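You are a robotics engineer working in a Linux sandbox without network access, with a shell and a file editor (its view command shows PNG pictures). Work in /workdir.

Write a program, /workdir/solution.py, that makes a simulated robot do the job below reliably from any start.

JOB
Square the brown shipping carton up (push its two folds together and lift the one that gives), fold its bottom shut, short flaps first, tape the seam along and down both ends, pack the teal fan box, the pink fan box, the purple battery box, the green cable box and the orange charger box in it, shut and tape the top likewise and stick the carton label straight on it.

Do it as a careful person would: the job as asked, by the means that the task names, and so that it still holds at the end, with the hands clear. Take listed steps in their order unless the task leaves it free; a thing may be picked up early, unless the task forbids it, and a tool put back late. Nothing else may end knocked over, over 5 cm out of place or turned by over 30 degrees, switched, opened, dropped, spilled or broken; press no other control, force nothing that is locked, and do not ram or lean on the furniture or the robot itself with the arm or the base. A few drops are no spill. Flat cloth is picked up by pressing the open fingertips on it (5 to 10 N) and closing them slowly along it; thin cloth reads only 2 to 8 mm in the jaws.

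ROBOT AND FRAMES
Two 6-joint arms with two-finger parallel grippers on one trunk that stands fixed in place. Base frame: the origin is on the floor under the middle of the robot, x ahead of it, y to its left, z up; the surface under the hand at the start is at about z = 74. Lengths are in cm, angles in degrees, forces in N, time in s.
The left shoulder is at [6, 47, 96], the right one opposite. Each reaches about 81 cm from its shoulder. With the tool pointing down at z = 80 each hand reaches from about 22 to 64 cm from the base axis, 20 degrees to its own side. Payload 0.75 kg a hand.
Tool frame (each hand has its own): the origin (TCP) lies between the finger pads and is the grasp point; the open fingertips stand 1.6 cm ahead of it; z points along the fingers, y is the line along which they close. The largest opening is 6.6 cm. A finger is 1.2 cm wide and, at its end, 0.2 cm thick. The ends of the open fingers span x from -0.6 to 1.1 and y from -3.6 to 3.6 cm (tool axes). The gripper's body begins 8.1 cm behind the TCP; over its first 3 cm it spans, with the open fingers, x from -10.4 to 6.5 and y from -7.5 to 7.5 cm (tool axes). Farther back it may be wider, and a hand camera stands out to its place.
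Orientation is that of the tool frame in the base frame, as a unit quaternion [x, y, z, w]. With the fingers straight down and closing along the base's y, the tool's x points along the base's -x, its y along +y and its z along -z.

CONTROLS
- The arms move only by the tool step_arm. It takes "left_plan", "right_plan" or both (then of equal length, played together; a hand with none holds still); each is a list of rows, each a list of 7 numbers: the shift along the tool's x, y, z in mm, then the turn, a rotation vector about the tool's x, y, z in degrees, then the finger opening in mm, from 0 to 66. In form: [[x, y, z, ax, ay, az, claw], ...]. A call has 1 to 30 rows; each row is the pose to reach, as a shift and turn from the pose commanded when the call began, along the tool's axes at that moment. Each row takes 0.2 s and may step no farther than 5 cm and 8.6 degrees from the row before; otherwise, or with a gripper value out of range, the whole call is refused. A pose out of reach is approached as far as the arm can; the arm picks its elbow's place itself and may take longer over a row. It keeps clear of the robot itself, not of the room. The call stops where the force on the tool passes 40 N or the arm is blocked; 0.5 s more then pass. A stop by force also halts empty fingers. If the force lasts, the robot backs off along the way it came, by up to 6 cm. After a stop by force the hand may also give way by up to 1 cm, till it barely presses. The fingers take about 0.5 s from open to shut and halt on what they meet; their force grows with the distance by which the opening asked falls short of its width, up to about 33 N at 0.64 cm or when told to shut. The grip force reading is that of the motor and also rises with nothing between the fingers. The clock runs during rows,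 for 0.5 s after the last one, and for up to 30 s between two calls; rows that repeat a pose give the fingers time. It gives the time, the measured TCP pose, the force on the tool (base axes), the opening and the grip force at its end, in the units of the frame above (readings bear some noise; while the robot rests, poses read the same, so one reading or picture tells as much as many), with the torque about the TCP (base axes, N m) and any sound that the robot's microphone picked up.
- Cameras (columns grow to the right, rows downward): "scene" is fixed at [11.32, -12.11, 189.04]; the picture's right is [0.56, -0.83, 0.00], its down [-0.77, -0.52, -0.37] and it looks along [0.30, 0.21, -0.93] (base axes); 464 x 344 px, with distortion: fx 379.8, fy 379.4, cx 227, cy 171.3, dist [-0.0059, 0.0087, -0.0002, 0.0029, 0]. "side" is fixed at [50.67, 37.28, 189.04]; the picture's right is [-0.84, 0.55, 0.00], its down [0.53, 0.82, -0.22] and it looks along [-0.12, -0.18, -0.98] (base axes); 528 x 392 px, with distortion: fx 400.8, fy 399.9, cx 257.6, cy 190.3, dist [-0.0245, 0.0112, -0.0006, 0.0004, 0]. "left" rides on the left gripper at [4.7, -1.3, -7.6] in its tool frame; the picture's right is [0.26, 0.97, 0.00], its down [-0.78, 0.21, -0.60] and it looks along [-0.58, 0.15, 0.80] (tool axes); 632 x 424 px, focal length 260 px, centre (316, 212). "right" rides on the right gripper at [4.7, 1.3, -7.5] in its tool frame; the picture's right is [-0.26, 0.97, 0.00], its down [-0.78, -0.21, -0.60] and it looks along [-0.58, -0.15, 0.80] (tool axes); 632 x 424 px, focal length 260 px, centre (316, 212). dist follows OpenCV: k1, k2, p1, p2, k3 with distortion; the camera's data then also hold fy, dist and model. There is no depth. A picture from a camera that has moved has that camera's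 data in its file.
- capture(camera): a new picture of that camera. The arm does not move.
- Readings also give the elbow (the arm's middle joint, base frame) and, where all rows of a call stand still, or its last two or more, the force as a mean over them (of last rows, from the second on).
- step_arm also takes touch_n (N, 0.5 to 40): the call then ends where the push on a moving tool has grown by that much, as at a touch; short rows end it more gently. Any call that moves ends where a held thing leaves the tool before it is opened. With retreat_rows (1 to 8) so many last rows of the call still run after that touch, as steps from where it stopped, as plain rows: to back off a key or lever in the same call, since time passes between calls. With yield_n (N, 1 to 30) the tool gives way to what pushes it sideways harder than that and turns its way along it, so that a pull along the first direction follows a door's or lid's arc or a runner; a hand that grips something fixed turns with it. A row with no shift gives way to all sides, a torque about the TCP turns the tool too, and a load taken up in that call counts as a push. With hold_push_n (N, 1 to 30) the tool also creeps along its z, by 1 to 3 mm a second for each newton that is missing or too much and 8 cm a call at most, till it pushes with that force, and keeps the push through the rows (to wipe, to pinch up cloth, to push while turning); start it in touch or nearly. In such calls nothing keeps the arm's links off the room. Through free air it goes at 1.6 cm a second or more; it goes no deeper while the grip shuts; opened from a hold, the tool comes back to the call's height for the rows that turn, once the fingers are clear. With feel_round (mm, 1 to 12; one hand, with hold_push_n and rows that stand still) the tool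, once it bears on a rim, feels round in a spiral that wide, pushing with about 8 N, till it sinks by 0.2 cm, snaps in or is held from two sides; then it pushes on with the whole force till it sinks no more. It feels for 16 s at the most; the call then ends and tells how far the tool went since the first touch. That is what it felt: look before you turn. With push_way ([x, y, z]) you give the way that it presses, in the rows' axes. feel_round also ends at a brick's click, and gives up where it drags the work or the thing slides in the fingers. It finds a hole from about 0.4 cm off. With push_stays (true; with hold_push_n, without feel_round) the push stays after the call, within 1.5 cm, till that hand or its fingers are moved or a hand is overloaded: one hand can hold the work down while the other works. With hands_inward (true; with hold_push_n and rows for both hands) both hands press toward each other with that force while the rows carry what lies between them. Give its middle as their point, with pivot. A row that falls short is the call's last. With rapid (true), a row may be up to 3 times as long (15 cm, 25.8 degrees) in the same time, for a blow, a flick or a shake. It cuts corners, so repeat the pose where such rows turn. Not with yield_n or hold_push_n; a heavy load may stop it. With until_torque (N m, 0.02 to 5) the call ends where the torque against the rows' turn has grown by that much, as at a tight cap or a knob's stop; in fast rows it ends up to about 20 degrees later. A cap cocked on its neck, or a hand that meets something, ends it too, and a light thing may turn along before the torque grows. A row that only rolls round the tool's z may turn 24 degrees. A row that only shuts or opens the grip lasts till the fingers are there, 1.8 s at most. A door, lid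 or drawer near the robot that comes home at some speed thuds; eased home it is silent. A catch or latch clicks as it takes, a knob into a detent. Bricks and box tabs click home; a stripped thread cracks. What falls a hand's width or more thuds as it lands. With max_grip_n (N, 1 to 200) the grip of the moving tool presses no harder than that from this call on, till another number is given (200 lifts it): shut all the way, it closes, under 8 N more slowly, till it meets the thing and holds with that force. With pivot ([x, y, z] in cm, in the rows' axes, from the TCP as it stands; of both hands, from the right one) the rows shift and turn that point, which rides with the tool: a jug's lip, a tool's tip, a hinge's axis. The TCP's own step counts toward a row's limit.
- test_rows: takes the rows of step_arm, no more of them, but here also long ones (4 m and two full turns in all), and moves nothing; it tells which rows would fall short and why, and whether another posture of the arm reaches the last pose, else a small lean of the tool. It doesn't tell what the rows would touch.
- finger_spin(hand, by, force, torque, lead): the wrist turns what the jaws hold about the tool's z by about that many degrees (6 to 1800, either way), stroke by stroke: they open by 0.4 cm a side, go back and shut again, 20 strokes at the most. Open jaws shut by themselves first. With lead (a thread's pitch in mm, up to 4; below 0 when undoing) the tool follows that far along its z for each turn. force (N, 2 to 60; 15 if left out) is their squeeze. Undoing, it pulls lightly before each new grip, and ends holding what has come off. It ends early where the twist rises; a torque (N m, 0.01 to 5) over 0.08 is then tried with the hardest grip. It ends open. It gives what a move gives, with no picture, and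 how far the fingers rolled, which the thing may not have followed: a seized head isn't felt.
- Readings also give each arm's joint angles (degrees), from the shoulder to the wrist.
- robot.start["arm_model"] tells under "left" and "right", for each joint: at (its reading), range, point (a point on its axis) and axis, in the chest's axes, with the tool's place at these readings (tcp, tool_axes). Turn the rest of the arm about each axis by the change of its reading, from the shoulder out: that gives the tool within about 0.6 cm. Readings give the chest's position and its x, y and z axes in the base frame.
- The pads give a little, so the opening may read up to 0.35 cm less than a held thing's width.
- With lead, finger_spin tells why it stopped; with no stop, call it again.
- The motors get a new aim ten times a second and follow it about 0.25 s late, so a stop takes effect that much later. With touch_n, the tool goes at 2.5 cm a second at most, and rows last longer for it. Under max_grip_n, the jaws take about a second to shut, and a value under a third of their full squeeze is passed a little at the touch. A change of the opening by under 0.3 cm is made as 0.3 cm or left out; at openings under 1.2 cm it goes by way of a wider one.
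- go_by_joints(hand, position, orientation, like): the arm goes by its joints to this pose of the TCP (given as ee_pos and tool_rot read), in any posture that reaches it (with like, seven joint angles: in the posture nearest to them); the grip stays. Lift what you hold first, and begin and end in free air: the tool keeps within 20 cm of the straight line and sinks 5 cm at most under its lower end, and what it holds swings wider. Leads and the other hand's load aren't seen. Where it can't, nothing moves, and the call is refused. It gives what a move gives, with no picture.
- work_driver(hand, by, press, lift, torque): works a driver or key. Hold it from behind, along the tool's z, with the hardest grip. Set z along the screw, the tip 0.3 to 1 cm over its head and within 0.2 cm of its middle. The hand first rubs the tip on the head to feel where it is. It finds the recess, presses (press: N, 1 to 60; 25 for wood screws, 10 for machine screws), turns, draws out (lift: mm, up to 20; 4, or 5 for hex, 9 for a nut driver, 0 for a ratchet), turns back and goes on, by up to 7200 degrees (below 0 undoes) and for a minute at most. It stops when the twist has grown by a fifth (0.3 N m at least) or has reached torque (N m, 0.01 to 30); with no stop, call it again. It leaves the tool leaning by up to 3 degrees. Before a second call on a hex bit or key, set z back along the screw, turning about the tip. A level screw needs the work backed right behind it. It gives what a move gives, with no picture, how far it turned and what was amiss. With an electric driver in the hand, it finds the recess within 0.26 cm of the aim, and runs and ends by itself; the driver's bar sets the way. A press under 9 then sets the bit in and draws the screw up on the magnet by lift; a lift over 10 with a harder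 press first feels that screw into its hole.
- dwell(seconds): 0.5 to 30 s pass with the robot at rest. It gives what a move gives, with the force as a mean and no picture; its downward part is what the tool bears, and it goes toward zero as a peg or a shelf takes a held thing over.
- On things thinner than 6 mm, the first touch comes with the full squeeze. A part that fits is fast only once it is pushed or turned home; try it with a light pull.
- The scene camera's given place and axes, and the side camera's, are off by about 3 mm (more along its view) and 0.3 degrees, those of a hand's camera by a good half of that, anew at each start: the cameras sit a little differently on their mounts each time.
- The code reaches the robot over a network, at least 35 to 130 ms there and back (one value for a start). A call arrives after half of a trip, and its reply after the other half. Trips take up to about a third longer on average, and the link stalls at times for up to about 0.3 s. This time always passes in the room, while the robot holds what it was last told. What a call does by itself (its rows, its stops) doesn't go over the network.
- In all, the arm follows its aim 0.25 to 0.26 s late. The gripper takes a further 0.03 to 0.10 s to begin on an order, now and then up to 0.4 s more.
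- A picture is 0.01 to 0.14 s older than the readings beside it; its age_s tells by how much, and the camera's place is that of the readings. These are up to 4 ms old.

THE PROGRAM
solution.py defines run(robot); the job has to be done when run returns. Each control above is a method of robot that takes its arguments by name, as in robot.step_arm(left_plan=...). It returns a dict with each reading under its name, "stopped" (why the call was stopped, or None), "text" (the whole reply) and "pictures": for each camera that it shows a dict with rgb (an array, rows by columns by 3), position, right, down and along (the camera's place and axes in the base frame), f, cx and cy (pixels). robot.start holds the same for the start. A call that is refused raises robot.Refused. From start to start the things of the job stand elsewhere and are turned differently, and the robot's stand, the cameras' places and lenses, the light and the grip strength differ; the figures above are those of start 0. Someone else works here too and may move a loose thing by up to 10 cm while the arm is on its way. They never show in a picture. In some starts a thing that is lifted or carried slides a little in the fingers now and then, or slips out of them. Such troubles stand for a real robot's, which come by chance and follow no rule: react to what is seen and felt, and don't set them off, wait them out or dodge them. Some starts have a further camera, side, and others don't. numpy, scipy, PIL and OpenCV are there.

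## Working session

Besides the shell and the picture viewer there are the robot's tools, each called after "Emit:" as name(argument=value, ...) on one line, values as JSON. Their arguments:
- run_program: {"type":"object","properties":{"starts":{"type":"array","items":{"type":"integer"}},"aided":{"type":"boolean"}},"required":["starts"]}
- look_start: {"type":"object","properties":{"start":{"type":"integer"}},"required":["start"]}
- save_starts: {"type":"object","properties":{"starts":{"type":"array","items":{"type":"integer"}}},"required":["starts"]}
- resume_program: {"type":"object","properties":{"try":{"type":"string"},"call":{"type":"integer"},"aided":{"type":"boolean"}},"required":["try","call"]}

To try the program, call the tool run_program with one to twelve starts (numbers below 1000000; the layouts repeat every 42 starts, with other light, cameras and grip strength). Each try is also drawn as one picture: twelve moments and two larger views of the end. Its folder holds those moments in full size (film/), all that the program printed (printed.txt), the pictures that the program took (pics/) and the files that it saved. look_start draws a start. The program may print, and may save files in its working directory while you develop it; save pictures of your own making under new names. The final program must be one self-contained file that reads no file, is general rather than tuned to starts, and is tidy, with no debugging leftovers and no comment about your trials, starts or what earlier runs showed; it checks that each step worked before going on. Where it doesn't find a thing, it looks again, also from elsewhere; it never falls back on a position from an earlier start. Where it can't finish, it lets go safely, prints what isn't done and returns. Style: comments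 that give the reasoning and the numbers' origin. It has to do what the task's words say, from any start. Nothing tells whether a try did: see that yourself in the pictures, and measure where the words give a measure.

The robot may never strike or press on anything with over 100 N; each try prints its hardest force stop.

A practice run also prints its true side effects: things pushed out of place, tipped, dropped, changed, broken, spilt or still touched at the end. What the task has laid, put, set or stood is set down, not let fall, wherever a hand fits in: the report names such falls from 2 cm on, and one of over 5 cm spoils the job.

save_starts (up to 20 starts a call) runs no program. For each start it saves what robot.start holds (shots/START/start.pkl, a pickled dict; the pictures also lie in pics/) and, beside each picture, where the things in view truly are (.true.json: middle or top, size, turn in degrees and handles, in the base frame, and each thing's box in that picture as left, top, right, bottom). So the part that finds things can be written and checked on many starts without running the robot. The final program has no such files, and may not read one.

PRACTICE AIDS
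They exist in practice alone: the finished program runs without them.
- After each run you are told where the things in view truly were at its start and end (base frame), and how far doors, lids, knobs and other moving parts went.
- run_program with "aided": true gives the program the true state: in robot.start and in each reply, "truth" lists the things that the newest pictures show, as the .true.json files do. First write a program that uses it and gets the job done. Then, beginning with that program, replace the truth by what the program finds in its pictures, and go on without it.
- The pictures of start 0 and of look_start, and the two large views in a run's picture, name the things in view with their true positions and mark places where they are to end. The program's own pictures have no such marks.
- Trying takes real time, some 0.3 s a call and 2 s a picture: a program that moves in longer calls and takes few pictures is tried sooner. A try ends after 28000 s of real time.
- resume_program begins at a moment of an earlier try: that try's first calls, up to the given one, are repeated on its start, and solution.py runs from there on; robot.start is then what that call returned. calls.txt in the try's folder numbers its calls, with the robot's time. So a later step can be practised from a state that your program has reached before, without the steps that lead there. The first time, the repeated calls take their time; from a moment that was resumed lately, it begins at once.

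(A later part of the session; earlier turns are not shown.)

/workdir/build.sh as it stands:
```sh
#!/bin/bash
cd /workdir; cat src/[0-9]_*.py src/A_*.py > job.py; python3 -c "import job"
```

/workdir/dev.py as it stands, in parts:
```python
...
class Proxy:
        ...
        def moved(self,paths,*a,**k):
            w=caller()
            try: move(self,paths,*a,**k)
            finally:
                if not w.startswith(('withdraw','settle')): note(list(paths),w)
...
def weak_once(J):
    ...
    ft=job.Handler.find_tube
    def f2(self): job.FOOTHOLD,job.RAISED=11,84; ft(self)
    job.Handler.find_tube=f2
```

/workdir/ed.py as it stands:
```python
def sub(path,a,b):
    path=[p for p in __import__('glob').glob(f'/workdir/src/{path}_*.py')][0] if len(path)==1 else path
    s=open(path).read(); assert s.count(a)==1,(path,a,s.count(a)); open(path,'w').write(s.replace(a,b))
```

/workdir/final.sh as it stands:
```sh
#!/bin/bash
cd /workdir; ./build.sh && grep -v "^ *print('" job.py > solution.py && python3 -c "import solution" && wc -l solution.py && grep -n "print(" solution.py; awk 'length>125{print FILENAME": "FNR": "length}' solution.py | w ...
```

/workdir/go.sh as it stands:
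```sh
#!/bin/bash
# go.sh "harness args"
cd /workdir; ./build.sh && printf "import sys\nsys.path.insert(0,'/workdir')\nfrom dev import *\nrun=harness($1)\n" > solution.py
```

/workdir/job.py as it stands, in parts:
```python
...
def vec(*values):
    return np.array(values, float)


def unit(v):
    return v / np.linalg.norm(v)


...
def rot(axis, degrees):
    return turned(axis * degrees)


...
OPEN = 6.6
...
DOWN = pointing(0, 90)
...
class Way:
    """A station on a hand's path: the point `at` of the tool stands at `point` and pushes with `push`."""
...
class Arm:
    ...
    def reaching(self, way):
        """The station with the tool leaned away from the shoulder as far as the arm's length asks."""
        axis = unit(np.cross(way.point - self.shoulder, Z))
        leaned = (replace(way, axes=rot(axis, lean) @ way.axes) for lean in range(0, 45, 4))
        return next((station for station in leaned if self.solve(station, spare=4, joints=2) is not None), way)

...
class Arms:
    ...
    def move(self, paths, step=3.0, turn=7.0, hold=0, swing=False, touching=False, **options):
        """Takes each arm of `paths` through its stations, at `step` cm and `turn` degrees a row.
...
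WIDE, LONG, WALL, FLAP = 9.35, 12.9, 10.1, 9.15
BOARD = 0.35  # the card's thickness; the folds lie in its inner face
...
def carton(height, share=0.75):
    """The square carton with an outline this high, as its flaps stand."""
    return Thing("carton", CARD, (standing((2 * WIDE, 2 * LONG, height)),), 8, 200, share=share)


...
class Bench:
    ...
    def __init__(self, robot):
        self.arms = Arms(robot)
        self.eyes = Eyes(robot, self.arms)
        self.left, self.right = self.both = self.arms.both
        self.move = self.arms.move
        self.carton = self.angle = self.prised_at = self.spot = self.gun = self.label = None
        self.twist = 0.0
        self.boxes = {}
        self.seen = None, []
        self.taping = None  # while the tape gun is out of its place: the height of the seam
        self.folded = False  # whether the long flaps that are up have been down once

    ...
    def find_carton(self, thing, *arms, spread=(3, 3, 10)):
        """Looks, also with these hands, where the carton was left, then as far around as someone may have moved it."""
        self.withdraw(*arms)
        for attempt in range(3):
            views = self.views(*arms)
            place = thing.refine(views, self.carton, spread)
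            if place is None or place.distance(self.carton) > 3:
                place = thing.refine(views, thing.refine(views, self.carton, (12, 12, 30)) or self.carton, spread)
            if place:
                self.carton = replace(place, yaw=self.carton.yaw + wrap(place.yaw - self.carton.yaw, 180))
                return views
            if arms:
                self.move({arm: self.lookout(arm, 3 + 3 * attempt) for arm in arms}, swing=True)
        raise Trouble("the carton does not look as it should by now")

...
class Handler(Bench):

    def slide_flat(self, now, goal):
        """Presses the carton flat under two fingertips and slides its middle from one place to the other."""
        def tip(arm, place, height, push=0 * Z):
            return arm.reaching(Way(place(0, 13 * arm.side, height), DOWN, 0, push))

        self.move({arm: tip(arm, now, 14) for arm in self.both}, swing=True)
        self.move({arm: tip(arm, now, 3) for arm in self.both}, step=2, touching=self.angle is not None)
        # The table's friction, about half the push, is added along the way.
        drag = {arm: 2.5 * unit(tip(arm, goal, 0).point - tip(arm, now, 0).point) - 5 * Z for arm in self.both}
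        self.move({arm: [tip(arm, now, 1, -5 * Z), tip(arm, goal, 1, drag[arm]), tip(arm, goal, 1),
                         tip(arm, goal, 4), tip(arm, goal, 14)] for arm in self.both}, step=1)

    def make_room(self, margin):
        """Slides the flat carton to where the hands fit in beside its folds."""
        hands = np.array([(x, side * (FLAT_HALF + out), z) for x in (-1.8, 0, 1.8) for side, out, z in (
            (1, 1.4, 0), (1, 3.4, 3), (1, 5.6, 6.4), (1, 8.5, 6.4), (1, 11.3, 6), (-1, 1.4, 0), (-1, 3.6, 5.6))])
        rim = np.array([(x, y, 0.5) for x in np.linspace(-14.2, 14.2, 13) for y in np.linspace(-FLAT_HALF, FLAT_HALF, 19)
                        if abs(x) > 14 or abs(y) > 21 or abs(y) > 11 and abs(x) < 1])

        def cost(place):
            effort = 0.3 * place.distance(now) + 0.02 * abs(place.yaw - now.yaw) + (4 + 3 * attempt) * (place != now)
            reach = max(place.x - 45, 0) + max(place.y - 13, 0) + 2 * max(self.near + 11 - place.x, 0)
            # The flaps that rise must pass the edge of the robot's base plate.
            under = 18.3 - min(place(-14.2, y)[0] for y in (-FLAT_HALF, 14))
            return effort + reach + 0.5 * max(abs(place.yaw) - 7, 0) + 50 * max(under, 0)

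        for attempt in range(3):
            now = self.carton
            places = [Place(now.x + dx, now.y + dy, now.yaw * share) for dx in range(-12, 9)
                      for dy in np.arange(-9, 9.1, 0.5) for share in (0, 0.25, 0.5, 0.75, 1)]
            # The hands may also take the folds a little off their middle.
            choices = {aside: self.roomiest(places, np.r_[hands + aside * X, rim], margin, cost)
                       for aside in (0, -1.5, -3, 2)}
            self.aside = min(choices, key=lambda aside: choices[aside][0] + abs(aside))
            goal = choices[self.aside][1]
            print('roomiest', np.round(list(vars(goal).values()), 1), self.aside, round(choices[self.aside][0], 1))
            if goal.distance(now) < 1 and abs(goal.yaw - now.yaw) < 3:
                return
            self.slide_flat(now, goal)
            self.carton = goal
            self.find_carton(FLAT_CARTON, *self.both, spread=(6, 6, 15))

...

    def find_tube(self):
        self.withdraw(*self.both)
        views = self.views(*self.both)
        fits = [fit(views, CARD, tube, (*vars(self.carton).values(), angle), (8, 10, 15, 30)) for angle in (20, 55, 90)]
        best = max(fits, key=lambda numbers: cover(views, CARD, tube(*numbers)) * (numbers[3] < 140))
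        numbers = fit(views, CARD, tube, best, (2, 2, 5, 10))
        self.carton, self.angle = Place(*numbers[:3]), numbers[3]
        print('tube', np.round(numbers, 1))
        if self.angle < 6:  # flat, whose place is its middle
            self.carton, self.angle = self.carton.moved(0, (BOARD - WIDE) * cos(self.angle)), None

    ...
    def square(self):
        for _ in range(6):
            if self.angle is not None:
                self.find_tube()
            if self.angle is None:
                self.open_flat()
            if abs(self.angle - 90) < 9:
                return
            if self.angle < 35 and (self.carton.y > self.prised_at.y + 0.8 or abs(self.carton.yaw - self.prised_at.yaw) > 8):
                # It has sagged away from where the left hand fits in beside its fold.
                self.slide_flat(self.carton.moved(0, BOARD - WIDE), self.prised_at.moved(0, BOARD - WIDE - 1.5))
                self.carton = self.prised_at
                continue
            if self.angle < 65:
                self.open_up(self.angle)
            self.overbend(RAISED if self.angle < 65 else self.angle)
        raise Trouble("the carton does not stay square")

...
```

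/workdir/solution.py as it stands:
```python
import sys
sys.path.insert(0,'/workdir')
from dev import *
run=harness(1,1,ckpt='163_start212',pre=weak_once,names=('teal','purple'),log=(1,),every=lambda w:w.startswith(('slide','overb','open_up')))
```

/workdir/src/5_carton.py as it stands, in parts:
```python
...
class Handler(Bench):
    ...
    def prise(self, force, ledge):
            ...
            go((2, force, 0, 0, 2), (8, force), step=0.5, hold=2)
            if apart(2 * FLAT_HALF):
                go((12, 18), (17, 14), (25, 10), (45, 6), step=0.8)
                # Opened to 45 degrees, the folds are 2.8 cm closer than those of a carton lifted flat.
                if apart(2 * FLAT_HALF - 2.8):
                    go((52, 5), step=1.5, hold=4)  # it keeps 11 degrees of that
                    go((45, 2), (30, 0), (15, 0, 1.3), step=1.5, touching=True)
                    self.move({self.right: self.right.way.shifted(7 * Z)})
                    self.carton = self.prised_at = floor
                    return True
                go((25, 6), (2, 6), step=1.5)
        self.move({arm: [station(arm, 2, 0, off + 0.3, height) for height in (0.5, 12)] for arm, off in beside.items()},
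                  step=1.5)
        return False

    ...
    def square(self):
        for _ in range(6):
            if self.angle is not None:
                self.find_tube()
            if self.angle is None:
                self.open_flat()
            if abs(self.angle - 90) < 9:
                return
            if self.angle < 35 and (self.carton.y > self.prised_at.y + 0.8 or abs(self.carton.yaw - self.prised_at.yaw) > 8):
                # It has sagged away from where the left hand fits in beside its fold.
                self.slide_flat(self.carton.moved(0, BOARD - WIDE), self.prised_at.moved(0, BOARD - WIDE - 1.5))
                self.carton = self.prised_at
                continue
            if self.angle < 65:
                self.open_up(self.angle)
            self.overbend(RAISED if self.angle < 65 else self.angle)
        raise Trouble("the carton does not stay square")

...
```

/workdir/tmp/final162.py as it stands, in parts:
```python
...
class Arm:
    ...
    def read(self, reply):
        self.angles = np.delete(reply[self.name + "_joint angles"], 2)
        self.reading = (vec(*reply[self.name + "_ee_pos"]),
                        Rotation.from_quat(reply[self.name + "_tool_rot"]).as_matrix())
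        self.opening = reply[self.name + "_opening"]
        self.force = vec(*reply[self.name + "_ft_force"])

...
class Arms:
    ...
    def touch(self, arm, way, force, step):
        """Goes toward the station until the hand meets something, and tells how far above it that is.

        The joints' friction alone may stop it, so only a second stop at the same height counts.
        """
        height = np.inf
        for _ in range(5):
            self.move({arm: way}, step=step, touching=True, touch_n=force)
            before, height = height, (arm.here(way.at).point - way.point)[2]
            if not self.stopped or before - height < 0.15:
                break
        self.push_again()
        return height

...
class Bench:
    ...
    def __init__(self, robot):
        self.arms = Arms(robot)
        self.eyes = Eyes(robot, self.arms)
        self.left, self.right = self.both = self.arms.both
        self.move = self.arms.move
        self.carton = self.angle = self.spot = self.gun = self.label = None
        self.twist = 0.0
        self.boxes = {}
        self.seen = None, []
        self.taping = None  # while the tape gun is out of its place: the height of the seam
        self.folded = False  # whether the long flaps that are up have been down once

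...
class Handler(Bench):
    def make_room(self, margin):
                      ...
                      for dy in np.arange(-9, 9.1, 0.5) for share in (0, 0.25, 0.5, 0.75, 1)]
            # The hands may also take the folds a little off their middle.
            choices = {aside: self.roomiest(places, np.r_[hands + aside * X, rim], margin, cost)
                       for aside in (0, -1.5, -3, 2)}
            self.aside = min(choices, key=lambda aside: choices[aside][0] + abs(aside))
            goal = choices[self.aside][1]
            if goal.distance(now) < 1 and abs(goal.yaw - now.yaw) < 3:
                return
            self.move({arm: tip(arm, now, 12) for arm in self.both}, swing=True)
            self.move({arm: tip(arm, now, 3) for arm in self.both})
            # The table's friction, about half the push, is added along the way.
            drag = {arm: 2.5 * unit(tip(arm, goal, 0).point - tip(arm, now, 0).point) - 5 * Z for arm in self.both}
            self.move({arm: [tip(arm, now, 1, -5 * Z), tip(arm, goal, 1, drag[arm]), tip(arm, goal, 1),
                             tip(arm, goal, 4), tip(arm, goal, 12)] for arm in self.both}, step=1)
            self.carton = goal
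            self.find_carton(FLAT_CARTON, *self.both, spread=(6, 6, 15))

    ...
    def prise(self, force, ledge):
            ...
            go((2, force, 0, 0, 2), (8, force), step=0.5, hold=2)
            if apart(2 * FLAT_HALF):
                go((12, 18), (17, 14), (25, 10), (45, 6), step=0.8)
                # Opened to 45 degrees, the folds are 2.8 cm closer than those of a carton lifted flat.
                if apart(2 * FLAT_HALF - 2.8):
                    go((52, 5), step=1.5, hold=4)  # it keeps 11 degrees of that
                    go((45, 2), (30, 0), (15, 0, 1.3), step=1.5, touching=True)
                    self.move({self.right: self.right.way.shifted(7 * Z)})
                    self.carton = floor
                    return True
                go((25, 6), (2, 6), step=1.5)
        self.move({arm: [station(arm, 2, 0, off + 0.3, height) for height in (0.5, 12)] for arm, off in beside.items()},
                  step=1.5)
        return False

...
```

```bash
cd /workdir && python3 - <<'E'
from ed import sub
sub('5','''    def slide_flat(self, now, goal):
        """Presses the carton flat under two fingertips and slides its middle from one place to the other."""
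        def tip(arm, place, height, push=0 * Z):
            return arm.reaching(Way(place(0, 13 * arm.side, height), DOWN, 0, push))

        self.move({arm: tip(arm, now, 14) for arm in self.both}, swing=True)
        self.move({arm: tip(arm, now, 3) for arm in self.both}, step=2, touching=self.angle is not None)
        # The table's friction, about half the push, is added along the way.
        drag = {arm: 2.5 * unit(tip(arm, goal, 0).point - tip(arm, now, 0).point) - 5 * Z for arm in self.both}
        self.move({arm: [tip(arm, now, 1, -5 * Z), tip(arm, goal, 1, drag[arm]), tip(arm, goal, 1),
                         tip(arm, goal, 4), tip(arm, goal, 14)] for arm in self.both}, step=1)

    def make_room(self, margin):
        """Slides the flat carton to where the hands fit in beside its folds."""
''','''    def make_room(self, margin):
        """Slides the flat carton under two fingertips to where the hands fit in beside its folds."""
''')
sub('5','''        for attempt in range(3):
            now = self.carton
''','''        def tip(arm, place, height, push=0 * Z):
            return arm.reaching(Way(place(0, 13 * arm.side, height), DOWN, 0, push))

        for attempt in range(3):
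            now = self.carton
''')
sub('5','''            self.slide_flat(now, goal)
            self.carton = goal
''','''            self.move({arm: tip(arm, now, 12) for arm in self.both}, swing=True)
            self.move({arm: tip(arm, now, 3) for arm in self.both})
            # The table's friction, about half the push, is added along the way.
            drag = {arm: 2.5 * unit(tip(arm, goal, 0).point - tip(arm, now, 0).point) - 5 * Z for arm in self.both}
            self.move({arm: [tip(arm, now, 1, -5 * Z), tip(arm, goal, 1, drag[arm]), tip(arm, goal, 1),
                             tip(arm, goal, 4), tip(arm, goal, 12)] for arm in self.both}, step=1)
            self.carton = goal
''')
sub('5','''                # It has sagged away from where the left hand fits in beside its fold.
                self.slide_flat(self.carton.moved(0, BOARD - WIDE), self.prised_at.moved(0, BOARD - WIDE - 1.5))
                self.carton = self.prised_at
                continue
''','''                self.slide_back()
                continue
''')
sub('5','''    def find_tube(self):
''','''    def slide_back(self):
        """Slides the sagged tube to where the left hand has room beside it; borne on at its fold, it stays open."""
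        def tips(place, height, push=0.0):
            axes = place.axes @ DOWN @ rot(Z, 90)
            return self.left.reaching(Way(place(0, LONG - 1.5, 1.2 + height), axes, OPEN, -push * vec(0, 0.5, 1)))

        now, self.carton = self.carton, self.prised_at.moved(0, -1)
        self.move({self.left: tips(now, 12)}, swing=True)
        self.move({self.left: [tips(now, 1.5), tips(now, 0, 6), tips(self.carton, 0, 6), tips(self.carton, 1.5),
                               tips(self.carton, 12)]}, step=1)

    def find_tube(self):
''')
sub('dev.py','''    def f2(self): job.FOOTHOLD,job.RAISED=11,84; ft(self)
''','''    n=[0]
    def f2(self):
        job.FOOTHOLD,job.RAISED=11,84; n[0]+=1
        if n[0]>4: raise Exception('enough')
        ft(self)
''')
E
./go.sh "1,1,ckpt='163_start212',pre=weak_once,log=(1,),retry=False,every=lambda w:w.startswith(('slide','overb','open_up'))"
```

```text
(no output)
```

Emit:
resume_program(try="163_start212", call=26, aided=true)

```text
start 212: the program ran to its end; ended at 192 s after 82 calls; force stops 0; side effects: none; picture: runs/166_start212/film.png
truly, at the start (base frame, cm): brown shipping carton middle [39.0, 14.0, 74.2], turned -90.0 degrees; teal fan box middle [48.0, 33.5, 77.3], turned 0.0 degrees; brown shipping carton inside top [34.5, 14.0, 83.3], turned -90.0 degrees; pink fan box middle [48.0, 43.0, 77.3], turned 2.0 degrees; purple battery box middle [31.0, 32.2, 75.2], turned 0.0 degrees; green cable box middle [31.0, 39.2, 75.2], turned -3.0 degrees; orange charger box middle [42.7, 51.8, 75.7], turned -175.0 degrees; carton label middle [49.5, -39.0, 81.5], turned -90.0 degrees; brown shipping carton back bottom flap middle [29.4, -4.0, 75.2], turned to 0.0 degrees (shut 90.0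, open 0.0); brown shipping carton back wall middle [39.0, -4.0, 75.2], turned to 178.0 degrees (shut 90.0, open 0.0); brown shipping carton front bottom flap middle [29.4, 14.0, 74.2], turned to 0.0 degrees (shut 90.0, open 0.0); brown shipping carton left bottom flap middle [29.8, 17.5, 74.9], turned to 0.0 degrees (shut 90.0, open 0.0); brown shipping carton left wall middle [39.0, 17.5, 74.9], turned to 2.0 degrees (shut 90.0, open 0.0); brown shipping carton back top flap middle [48.6, -4.0, 75.2], turned to 0.0 degrees (shut 90.0, open 0.0); brown shipping carton front top flap middle [48.6, 14.0, 74.2], turned to 0.0 degrees (shut 90.0, open 0.0); brown shipping carton left top flap middle [48.2, 17.5, 74.9], turned to 0.0 degrees (shut 90.0, open 0.0)
truly, at the end (base frame, cm): brown shipping carton middle [41.1, 3.9, 74.2], turned -87.0 degrees; teal fan box middle [48.2, 33.4, 77.3], turned 1.0 degrees; pink fan box middle [48.0, 43.0, 77.3], turned 2.0 degrees; purple battery box middle [31.0, 32.3, 75.2], turned -1.0 degrees; green cable box middle [31.0, 39.2, 75.2], turned -3.0 degrees; orange charger box middle [42.7, 51.8, 75.7], turned -175.0 degrees; carton label middle [49.5, -39.0, 81.5], turned -90.0 degrees; brown shipping carton right bottom flap middle [32.6, -9.1, 83.4], turned to -0.1 degrees (shut 90.0, open 0.0); brown shipping carton left bottom flap middle [31.2, 16.2, 83.4], turned to 0.1 degrees (shut 90.0, open 0.0); brown shipping carton back bottom flap middle [31.5, 3.7, 92.5], turned to 0.1 degrees (shut 90.0, open 0.0); brown shipping carton left wall middle [40.4, 16.7, 83.4], turned to 90.9 degrees (shut 90.0, open 0.0); brown shipping carton right wall middle [41.8, -8.6, 83.4], turned to 90.9 degrees (shut 90.0, open 0.0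); brown shipping carton back wall middle [41.1, 4.2, 92.5], turned to 89.1 degrees (shut 90.0, open 0.0); brown shipping carton left top flap middle [49.6, 17.2, 83.4], turned to -0.0 degrees (shut 90.0, open 0.0); red tape gun middle [40.4, -26.1, 76.9], turned 10.0 degrees; brown shipping carton back top flap middle [50.7, 4.7, 92.5], turned to 0.1 degrees (shut 90.0, open 0.0)
truly, parts that move: brown shipping carton back bottom flap turns from 90 (shut) to 0 (open) degrees: 0 at the start, 0 to 0.1 on the way, 0.1 at the end; brown shipping carton back wall turns from 90 (shut) to 0 (open) degrees: 178 at the start, 45.1 to 178 on the way, 89.1 at the end; brown shipping carton front bottom flap turns from 90 (shut) to 0 (open) degrees: 0 at the start, 0 to 1.2 on the way, 1.1 at the end; brown shipping carton left bottom flap turns from 90 (shut) to 0 (open) degrees: 0 at the start, 0 to 0.1 on the way, 0.1 at the end; brown shipping carton left wall turns from 90 (shut) to 0 (open) degrees: 2 at the start, 2 to 134.9 on the way, 90.9 at the end; brown shipping carton back top flap turns from 90 (shut) to 0 (open) degrees: 0 at the start, 0 to 0.1 on the way, 0.1 at the end; brown shipping carton front top flap turns from 90 (shut) to 0 (open) degrees: 0 at the start, 0 to 0.9 on the way, 0.5 at the end; brown shipping carton left top flap turns from 90 (shut) to 0 (open) degrees: 0 at the start, 0 to 0 on the way, -0 at the end
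```

```bash
cd /workdir && cat runs/166_start212/log.txt | grep -v '^   ! 3[0-9] ' | tail -n +13 | head -40 | cut -c1-150
```

```text
#54 overbend:1163 L e[-0.2 -0.1 -0.1] F[-4 5 -2] o0.0 | bw131 lw49
#55 overbend:1164 L e[0.0 0.2 -0.9] F[1 -1 1] o0.0 | bw131 ftf1 lw49
#56 overbend:1166 L e[0.3 0.0 -0.6] F[5 -4 -0] o0.0 R e[-0.7 -0.0 -0.9] F[-3 -4 0] o6.6 | bw132 ftf1 lw48
#57 overbend:1170 R e[0.0 0.1 -0.4] F[3 5 -0] o6.6 | bw165 ftf1 lw15
#58 overbend:1171 L e[0.2 0.1 -0.2] F[4 -4 -1] o0.0 | bw165 ftf1 lw15
#60 overbend:1173 L e[0.1 -0.0 -0.4] F[1 -1 -2] o0.0 | bw165 ftf1 lw15
tube [40.7 17.  -2.7 14.6]
#66 slide_back:1182 L e[-0.2 0.0 -0.4] F[-3 3 0] o6.6 | C[41.1 17.1 74.2]-93/0 bw165 ftf1 lw15
#68 slide_back:1183 L e[0.1 0.3 -0.2] F[2 -0 -2] o6.6 | C[39.8 14.9 74.2]-88/0 bw174 lw6
tube [39.4 14.7  1.7  5.4]
roomiest [39.8  5.8  2.5] -3 0.0
   ! 78 {'stopped in row 10 (left hand)': 'the force on the tool changed by as much as was asked; the c'} [('36.2 28.8 75.8', '-0 -2 0'), ('37.9 -16.4
   ! 79 {'stopped in row 2 (left hand)': 'the force on the tool changed by as much as was asked; the c'} [('36.0 28.9 75.8', '-1 0 0'), ('37.9 -16.4 7
   ! 80 {'stopped in row 12 (right hand)': 'the force on the tool changed by as much as was asked; the c'} [('36.1 28.9 75.8', '1 -1 -0'), ('38.2 -16.
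   ! 81 {'stopped in row 3 (right hand)': 'the force on the tool changed by as much as was asked; the c'} [('36.1 28.9 75.8', '1 -1 -1'), ('38.2 -16.5
level [ 0.  -0.3]
apart 43.84032269999157
apart 43.449414786133836
apart 39.158603745952384
#91 open_up:1141 L e[0.1 -0.1 0.1] F[4 -1 -2] o0.0 R e[0.1 0.2 0.2] F[-1 -0 0] o6.6 | bw174 lw6 rw6
#92 open_up:1141 L e[0.1 0.0 0.2] F[0 0 2] o0.0 R e[0.1 0.1 0.2] F[1 1 2] o6.6 | bw174 lw6 rw6
#93 open_up:1141 L e[0.1 0.0 0.0] F[-3 1 2] o0.0 R e[0.0 -0.0 0.0] F[0 0 2] o6.6 | bw174 lw6 rw6
#94 open_up:1146 L e[0.6 1.2 -0.4] F[-0 11 1] o0.0 R e[1.0 0.1 1.8] F[0 -7 15] o6.5 | bw97 lw83 rw83
#95 open_up:1150 R e[1.0 0.1 2.1] F[-1 -6 34] o6.4 | bw97 lw83 rw83
#96 open_up:1152 L e[-0.0 0.3 -0.3] F[-0 -0 -3] o0.0 | bw97 lw83 rw83
#97 overbend:1163 L e[-0.5 -0.3 -0.4] F[-4 5 -2] o0.0 | bw97 lw83 rw83
#98 overbend:1164 L e[0.4 0.2 -0.4] F[0 -1 13] o0.0 | bw98 lw82 rw82
#99 overbend:1166 L e[0.2 0.4 -0.2] F[1 0 9] o0.0 R e[0.9 0.3 2.2] F[-0 -4 22] o6.4 | bw81 lw99 rw99
#100 overbend:1170 R e[0.0 -0.1 -0.4] F[3 2 -0] o6.6 | bw84 fbf1 lw96 rw96
#101 overbend:1171 L e[0.5 0.4 0.2] F[3 -1 2] o0.0 | bw45 fbf1 lw135 rw135
#103 overbend:1173 L e[0.3 0.2 -0.3] F[2 -1 -2] o0.0 | fbf1
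tube [40.6  3.9  3.3 91. ]
== 1 squaring the carton: call 108 t=191 cpu=6 carton 40.6 3.9 3 | C[41.1 3.9 74.2]-87/0
```

```bash
cd /workdir && python3 - <<'E'
from ed import sub
sub('5','''place(0, LONG - 1.5, 1.2 + height), axes, OPEN, -push * vec(0, 0.5, 1)))''','''place(0, LONG - 0.5, 0.6 + height), axes, OPEN, -push * vec(0, 0.4, 1)))''')
sub('5','''[tips(now, 1.5), tips(now, 0, 6), tips(self.carton, 0, 6), tips(self.carton, 1.5),''','''[tips(now, 1.5), tips(now, 0, 5), tips(self.carton, 0, 5), tips(self.carton, 1.5),''')
E
./go.sh "1,1,ckpt='163_start212',pre=weak_once,log=(1,),retry=False,every=lambda w:w.startswith(('slide','overb','open_up'))"
```

```text
(no output)
```

Emit:
resume_program(try="163_start212", call=26, aided=true)

```text
start 212: the program ran to its end; ended at 377 s after 171 calls; force stops 0; side effects: none; picture: runs/167_start212/film.png
truly, at the start (base frame, cm): brown shipping carton middle [39.0, 14.0, 74.2], turned -90.0 degrees; teal fan box middle [48.0, 33.5, 77.3], turned 0.0 degrees; brown shipping carton inside top [34.5, 14.0, 83.3], turned -90.0 degrees; pink fan box middle [48.0, 43.0, 77.3], turned 2.0 degrees; purple battery box middle [31.0, 32.2, 75.2], turned 0.0 degrees; green cable box middle [31.0, 39.2, 75.2], turned -3.0 degrees; orange charger box middle [42.7, 51.8, 75.7], turned -175.0 degrees; carton label middle [49.5, -39.0, 81.5], turned -90.0 degrees; brown shipping carton back bottom flap middle [29.4, -4.0, 75.2], turned to 0.0 degrees (shut 90.0, open 0.0); brown shipping carton back wall middle [39.0, -4.0, 75.2], turned to 178.0 degrees (shut 90.0, open 0.0); brown shipping carton front bottom flap middle [29.4, 14.0, 74.2], turned to 0.0 degrees (shut 90.0, open 0.0); brown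 shipping carton left bottom flap middle [29.8, 17.5, 74.9], turned to 0.0 degrees (shut 90.0, open 0.0); brown shipping carton left wall middle [39.0, 17.5, 74.9], turned to 2.0 degrees (shut 90.0, open 0.0); brown shipping carton back top flap middle [48.6, -4.0, 75.2], turned to 0.0 degrees (shut 90.0, open 0.0); brown shipping carton front top flap middle [48.6, 14.0, 74.2], turned to 0.0 degrees (shut 90.0, open 0.0); brown shipping carton left top flap middle [48.2, 17.5, 74.9], turned to 0.0 degrees (shut 90.0, open 0.0)
truly, at the end (base frame, cm): teal fan box middle [48.1, 33.9, 77.3], turned -1.0 degrees; brown shipping carton inside top [30.3, 2.8, 83.3], turned -87.0 degrees; pink fan box middle [48.0, 43.0, 77.3], turned 2.0 degrees; purple battery box middle [31.0, 32.4, 75.2], turned -2.0 degrees; green cable box middle [31.0, 39.2, 75.2], turned -3.0 degrees; orange charger box middle [42.7, 51.8, 75.7], turned -175.0 degrees; carton label middle [49.6, -39.3, 81.5], turned -89.0 degrees; brown shipping carton back wall middle [35.7, -14.9, 75.2], turned to 178.0 degrees (shut 90.0, open 0.0); brown shipping carton left wall middle [34.5, 6.5, 74.9], turned to 2.0 degrees (shut 90.0, open 0.0); brown shipping carton back bottom flap middle [26.1, -15.5, 75.2], turned to 0.0 degrees (shut 90.0, open 0.0); brown shipping carton back top flap middle [45.3, -14.4, 75.2], turned to -0.1 degrees (shut 90.0, open 0.0); brown shipping carton left top flap middle [43.8, 7.0, 74.9], turned to 0.0 degrees (shut 90.0, open 0.0); brown shipping carton left bottom flap middle [25.3, 6.0, 74.9], turned to 0.1 degrees (shut 90.0, open 0.0); brown shipping carton front top flap middle [44.3, 3.5, 74.2], turned to 0.2 degrees (shut 90.0, open 0.0); brown shipping carton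 front bottom flap middle [25.1, 2.5, 74.2], turned to 0.1 degrees (shut 90.0, open 0.0); red tape gun middle [39.3, -36.0, 76.9], turned 54.0 degrees
truly, parts that move: brown shipping carton back bottom flap turns from 90 (shut) to 0 (open) degrees: 0 at the start, 0 to 0 on the way, 0 at the end; brown shipping carton back wall turns from 90 (shut) to 0 (open) degrees: 178 at the start, 100.4 to 178 on the way, 178 at the end; brown shipping carton front bottom flap turns from 90 (shut) to 0 (open) degrees: 0 at the start, 0 to 0.2 on the way, 0.1 at the end; brown shipping carton left bottom flap turns from 90 (shut) to 0 (open) degrees: 0 at the start, 0 to 0.2 on the way, 0.1 at the end; brown shipping carton left wall turns from 90 (shut) to 0 (open) degrees: 2 at the start, 2 to 79.6 on the way, 2 at the end; brown shipping carton back top flap turns from 90 (shut) to 0 (open) degrees: 0 at the start, -0.2 to 0 on the way, -0.1 at the end; brown shipping carton front top flap turns from 90 (shut) to 0 (open) degrees: 0 at the start, 0 to 0.8 on the way, 0.2 at the end; brown shipping carton left top flap turns from 90 (shut) to 0 (open) degrees: 0 at the start, 0 to 0 on the way, 0 at the end
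```

```bash
cd /workdir && cat runs/167_start212/log.txt | grep -v '^   ! ' | tail -n +19 | head -30 | cut -c1-150
```

```text
tube [40.8 17.2 -2.5 14.6]
#66 slide_back:1182 L e[-0.1 0.2 -0.3] F[-3 3 0] o6.6 | C[41.3 17.3 74.2]-93/0 bw165 ftf1 lw15
#68 slide_back:1183 L e[0.0 0.2 -0.2] F[1 -0 -3] o6.6 | C[39.8 14.4 74.2]-88/0 bw178 lw2
tube [39.4 14.1  2.2  1.5]
roomiest [36.7  5.7  2.7] 0 4.9
roomiest [37.2  5.8  3.3] 0 0.9
level [-0.  -0.3]
apart 43.61039101368923
apart 43.41772388935699
apart 39.84051930424695
#99 open_up:1141 L e[-0.1 -0.0 0.1] F[3 -2 -2] o0.0 R e[0.0 0.2 0.2] F[-1 -2 1] o6.6 | bw176 lw4
#100 open_up:1141 L e[0.1 -0.1 0.1] F[0 -0 1] o0.0 R e[0.2 -0.0 0.2] F[0 1 1] o6.6 | bw176 lw4
#101 open_up:1141 L e[0.0 0.2 0.0] F[-1 0 2] o0.0 R e[-0.0 0.1 0.1] F[-0 1 2] o6.6 | bw176 lw4
#102 open_up:1146 L e[-0.2 -0.0 -0.1] F[0 4 2] o0.0 R e[-1.0 1.1 0.2] F[-2 -3 -1] o6.6 | bw178 lw2
#103 open_up:1150 R e[-0.8 0.1 -1.2] F[0 0 2] o6.6 | bw178 lw2
#104 open_up:1152 L e[-0.1 0.3 -0.3] F[0 0 -3] o0.0 | bw178 lw2
#105 overbend:1163 L e[-0.3 -0.2 -0.1] F[-4 3 -1] o0.0 | bw178 lw2
#106 overbend:1164 L e[0.1 0.3 -0.8] F[-1 -0 1] o0.0 | bw178 lw2
#107 overbend:1166 L e[-0.0 0.3 -1.4] F[4 -5 -1] o0.0 R e[-0.7 -0.0 -1.0] F[-4 -4 0] o6.6 | bw178 lw2
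#108 overbend:1170 R e[-0.0 -0.2 -0.4] F[1 1 -3] o6.6 | bw178 lw2
#109 overbend:1171 L e[0.2 0.1 -0.1] F[5 -4 0] o0.0 | bw178 lw2
#111 overbend:1173 L e[0.2 0.0 -0.4] F[1 -0 -2] o0.0 | bw178 lw2
tube [35.6  2.9 -4.1  2.1]
roomiest [34.   3.1 -0.9] 0 6.8
roomiest [34.2  2.9 -0.4] 0 2.6
level [ 0.  -0.3]
apart 43.67416464886312
apart 43.400565626850465
apart 39.79689902001749
#142 open_up:1141 L e[-0.1 -0.0 0.1] F[4 -2 -2] o0.0 R e[-0.1 0.1 0.2] F[-0 0 -2] o6.6 | bw177 lw3
```

```bash
cd /workdir && python3 - <<'E'
from ed import sub
import re
p='src/5_carton.py'; s=open(p).read()
a=s.index('    def slide_back(self):'); b=s.index('    def find_tube(self):')
s=s[:a]+s[b:]
a=s.index('            if self.angle < 35 and (self.carton.y > self.prised_at'); b=s.index('            if self.angle < 65:\n')
s=s[:a]+s[b:]
s=s.replace('self.carton = self.prised_at = floor','self.carton = floor').replace('for _ in range(6):\n            if self.angle is not None','for _ in range(5):\n            if self.angle is not None')
open(p,'w').write(s)
sub('4','self.carton = self.angle = self.prised_at = self.spot =','self.carton = self.angle = self.spot =')
E
./final.sh >/dev/null; diff solution.py tmp/final162.py; ./go.sh "0,1,log=(1,),names=('teal','purple'),retry=False,every=lambda w:w.startswith(('overb','open_up'))"
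```

```text
1015,1016d1014
< RAISED = 84       # the angle to which the tube is raised against the left fingers
< FOOTHOLD = 11     # each hand's push on top of it from there: its folds resist with 6 N, the table holds half the push
1141c1139
<                     for angle in (*np.linspace(sagged, 80, 6), RAISED)]
---
>                     for angle in np.linspace(sagged, 80, 6)]
1146,1148c1144,1146
<         self.move({self.right: self.on_edge(self.carton, RAISED, (3, -FOOTHOLD))})
<         aside = self.at_fold(self.carton, RAISED, 0, 3, 3)
<         self.move({self.left: [self.at_fold(self.carton, RAISED, 0, 1.5, 1.5), aside, aside.shifted(19 * Z)]})
---
>         self.move({self.right: self.on_edge(self.carton, 80, (3, -8))})
>         aside = self.at_fold(self.carton, 80, 0, 3, 3)
>         self.move({self.left: [self.at_fold(self.carton, 80, 0, 1.5, 1.5), aside, aside.shifted(19 * Z)]})
1162,1164c1160,1161
<             self.move({self.left: [on_top(a, FOOTHOLD) for a in (90, 100)],
<                        self.right: [self.on_edge(self.carton, a, (2, -push)) for a, push in ((90, FOOTHOLD), (100, 6))]},
<                       step=1)
---
>             self.move({self.left: [on_top(a, 7) for a in (90, 100)],
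>                        self.right: [self.on_edge(self.carton, a, (2, -6)) for a in (90, 100)]}, step=1)
1167c1164
<         self.move({self.left: [on_top(a, np.interp(a, (85, 100, 125), (7, FOOTHOLD, 2))) for a in np.linspace(start, 137, 8)]}, step=1)
---
>         self.move({self.left: [on_top(a, np.interp(a, (100, 125), (7, 2))) for a in np.linspace(start, 137, 8)]}, step=1)
1200c1197
<             self.overbend(RAISED if self.angle < 65 else self.angle)
---
>             self.overbend(80 if self.angle < 65 else self.angle)
```

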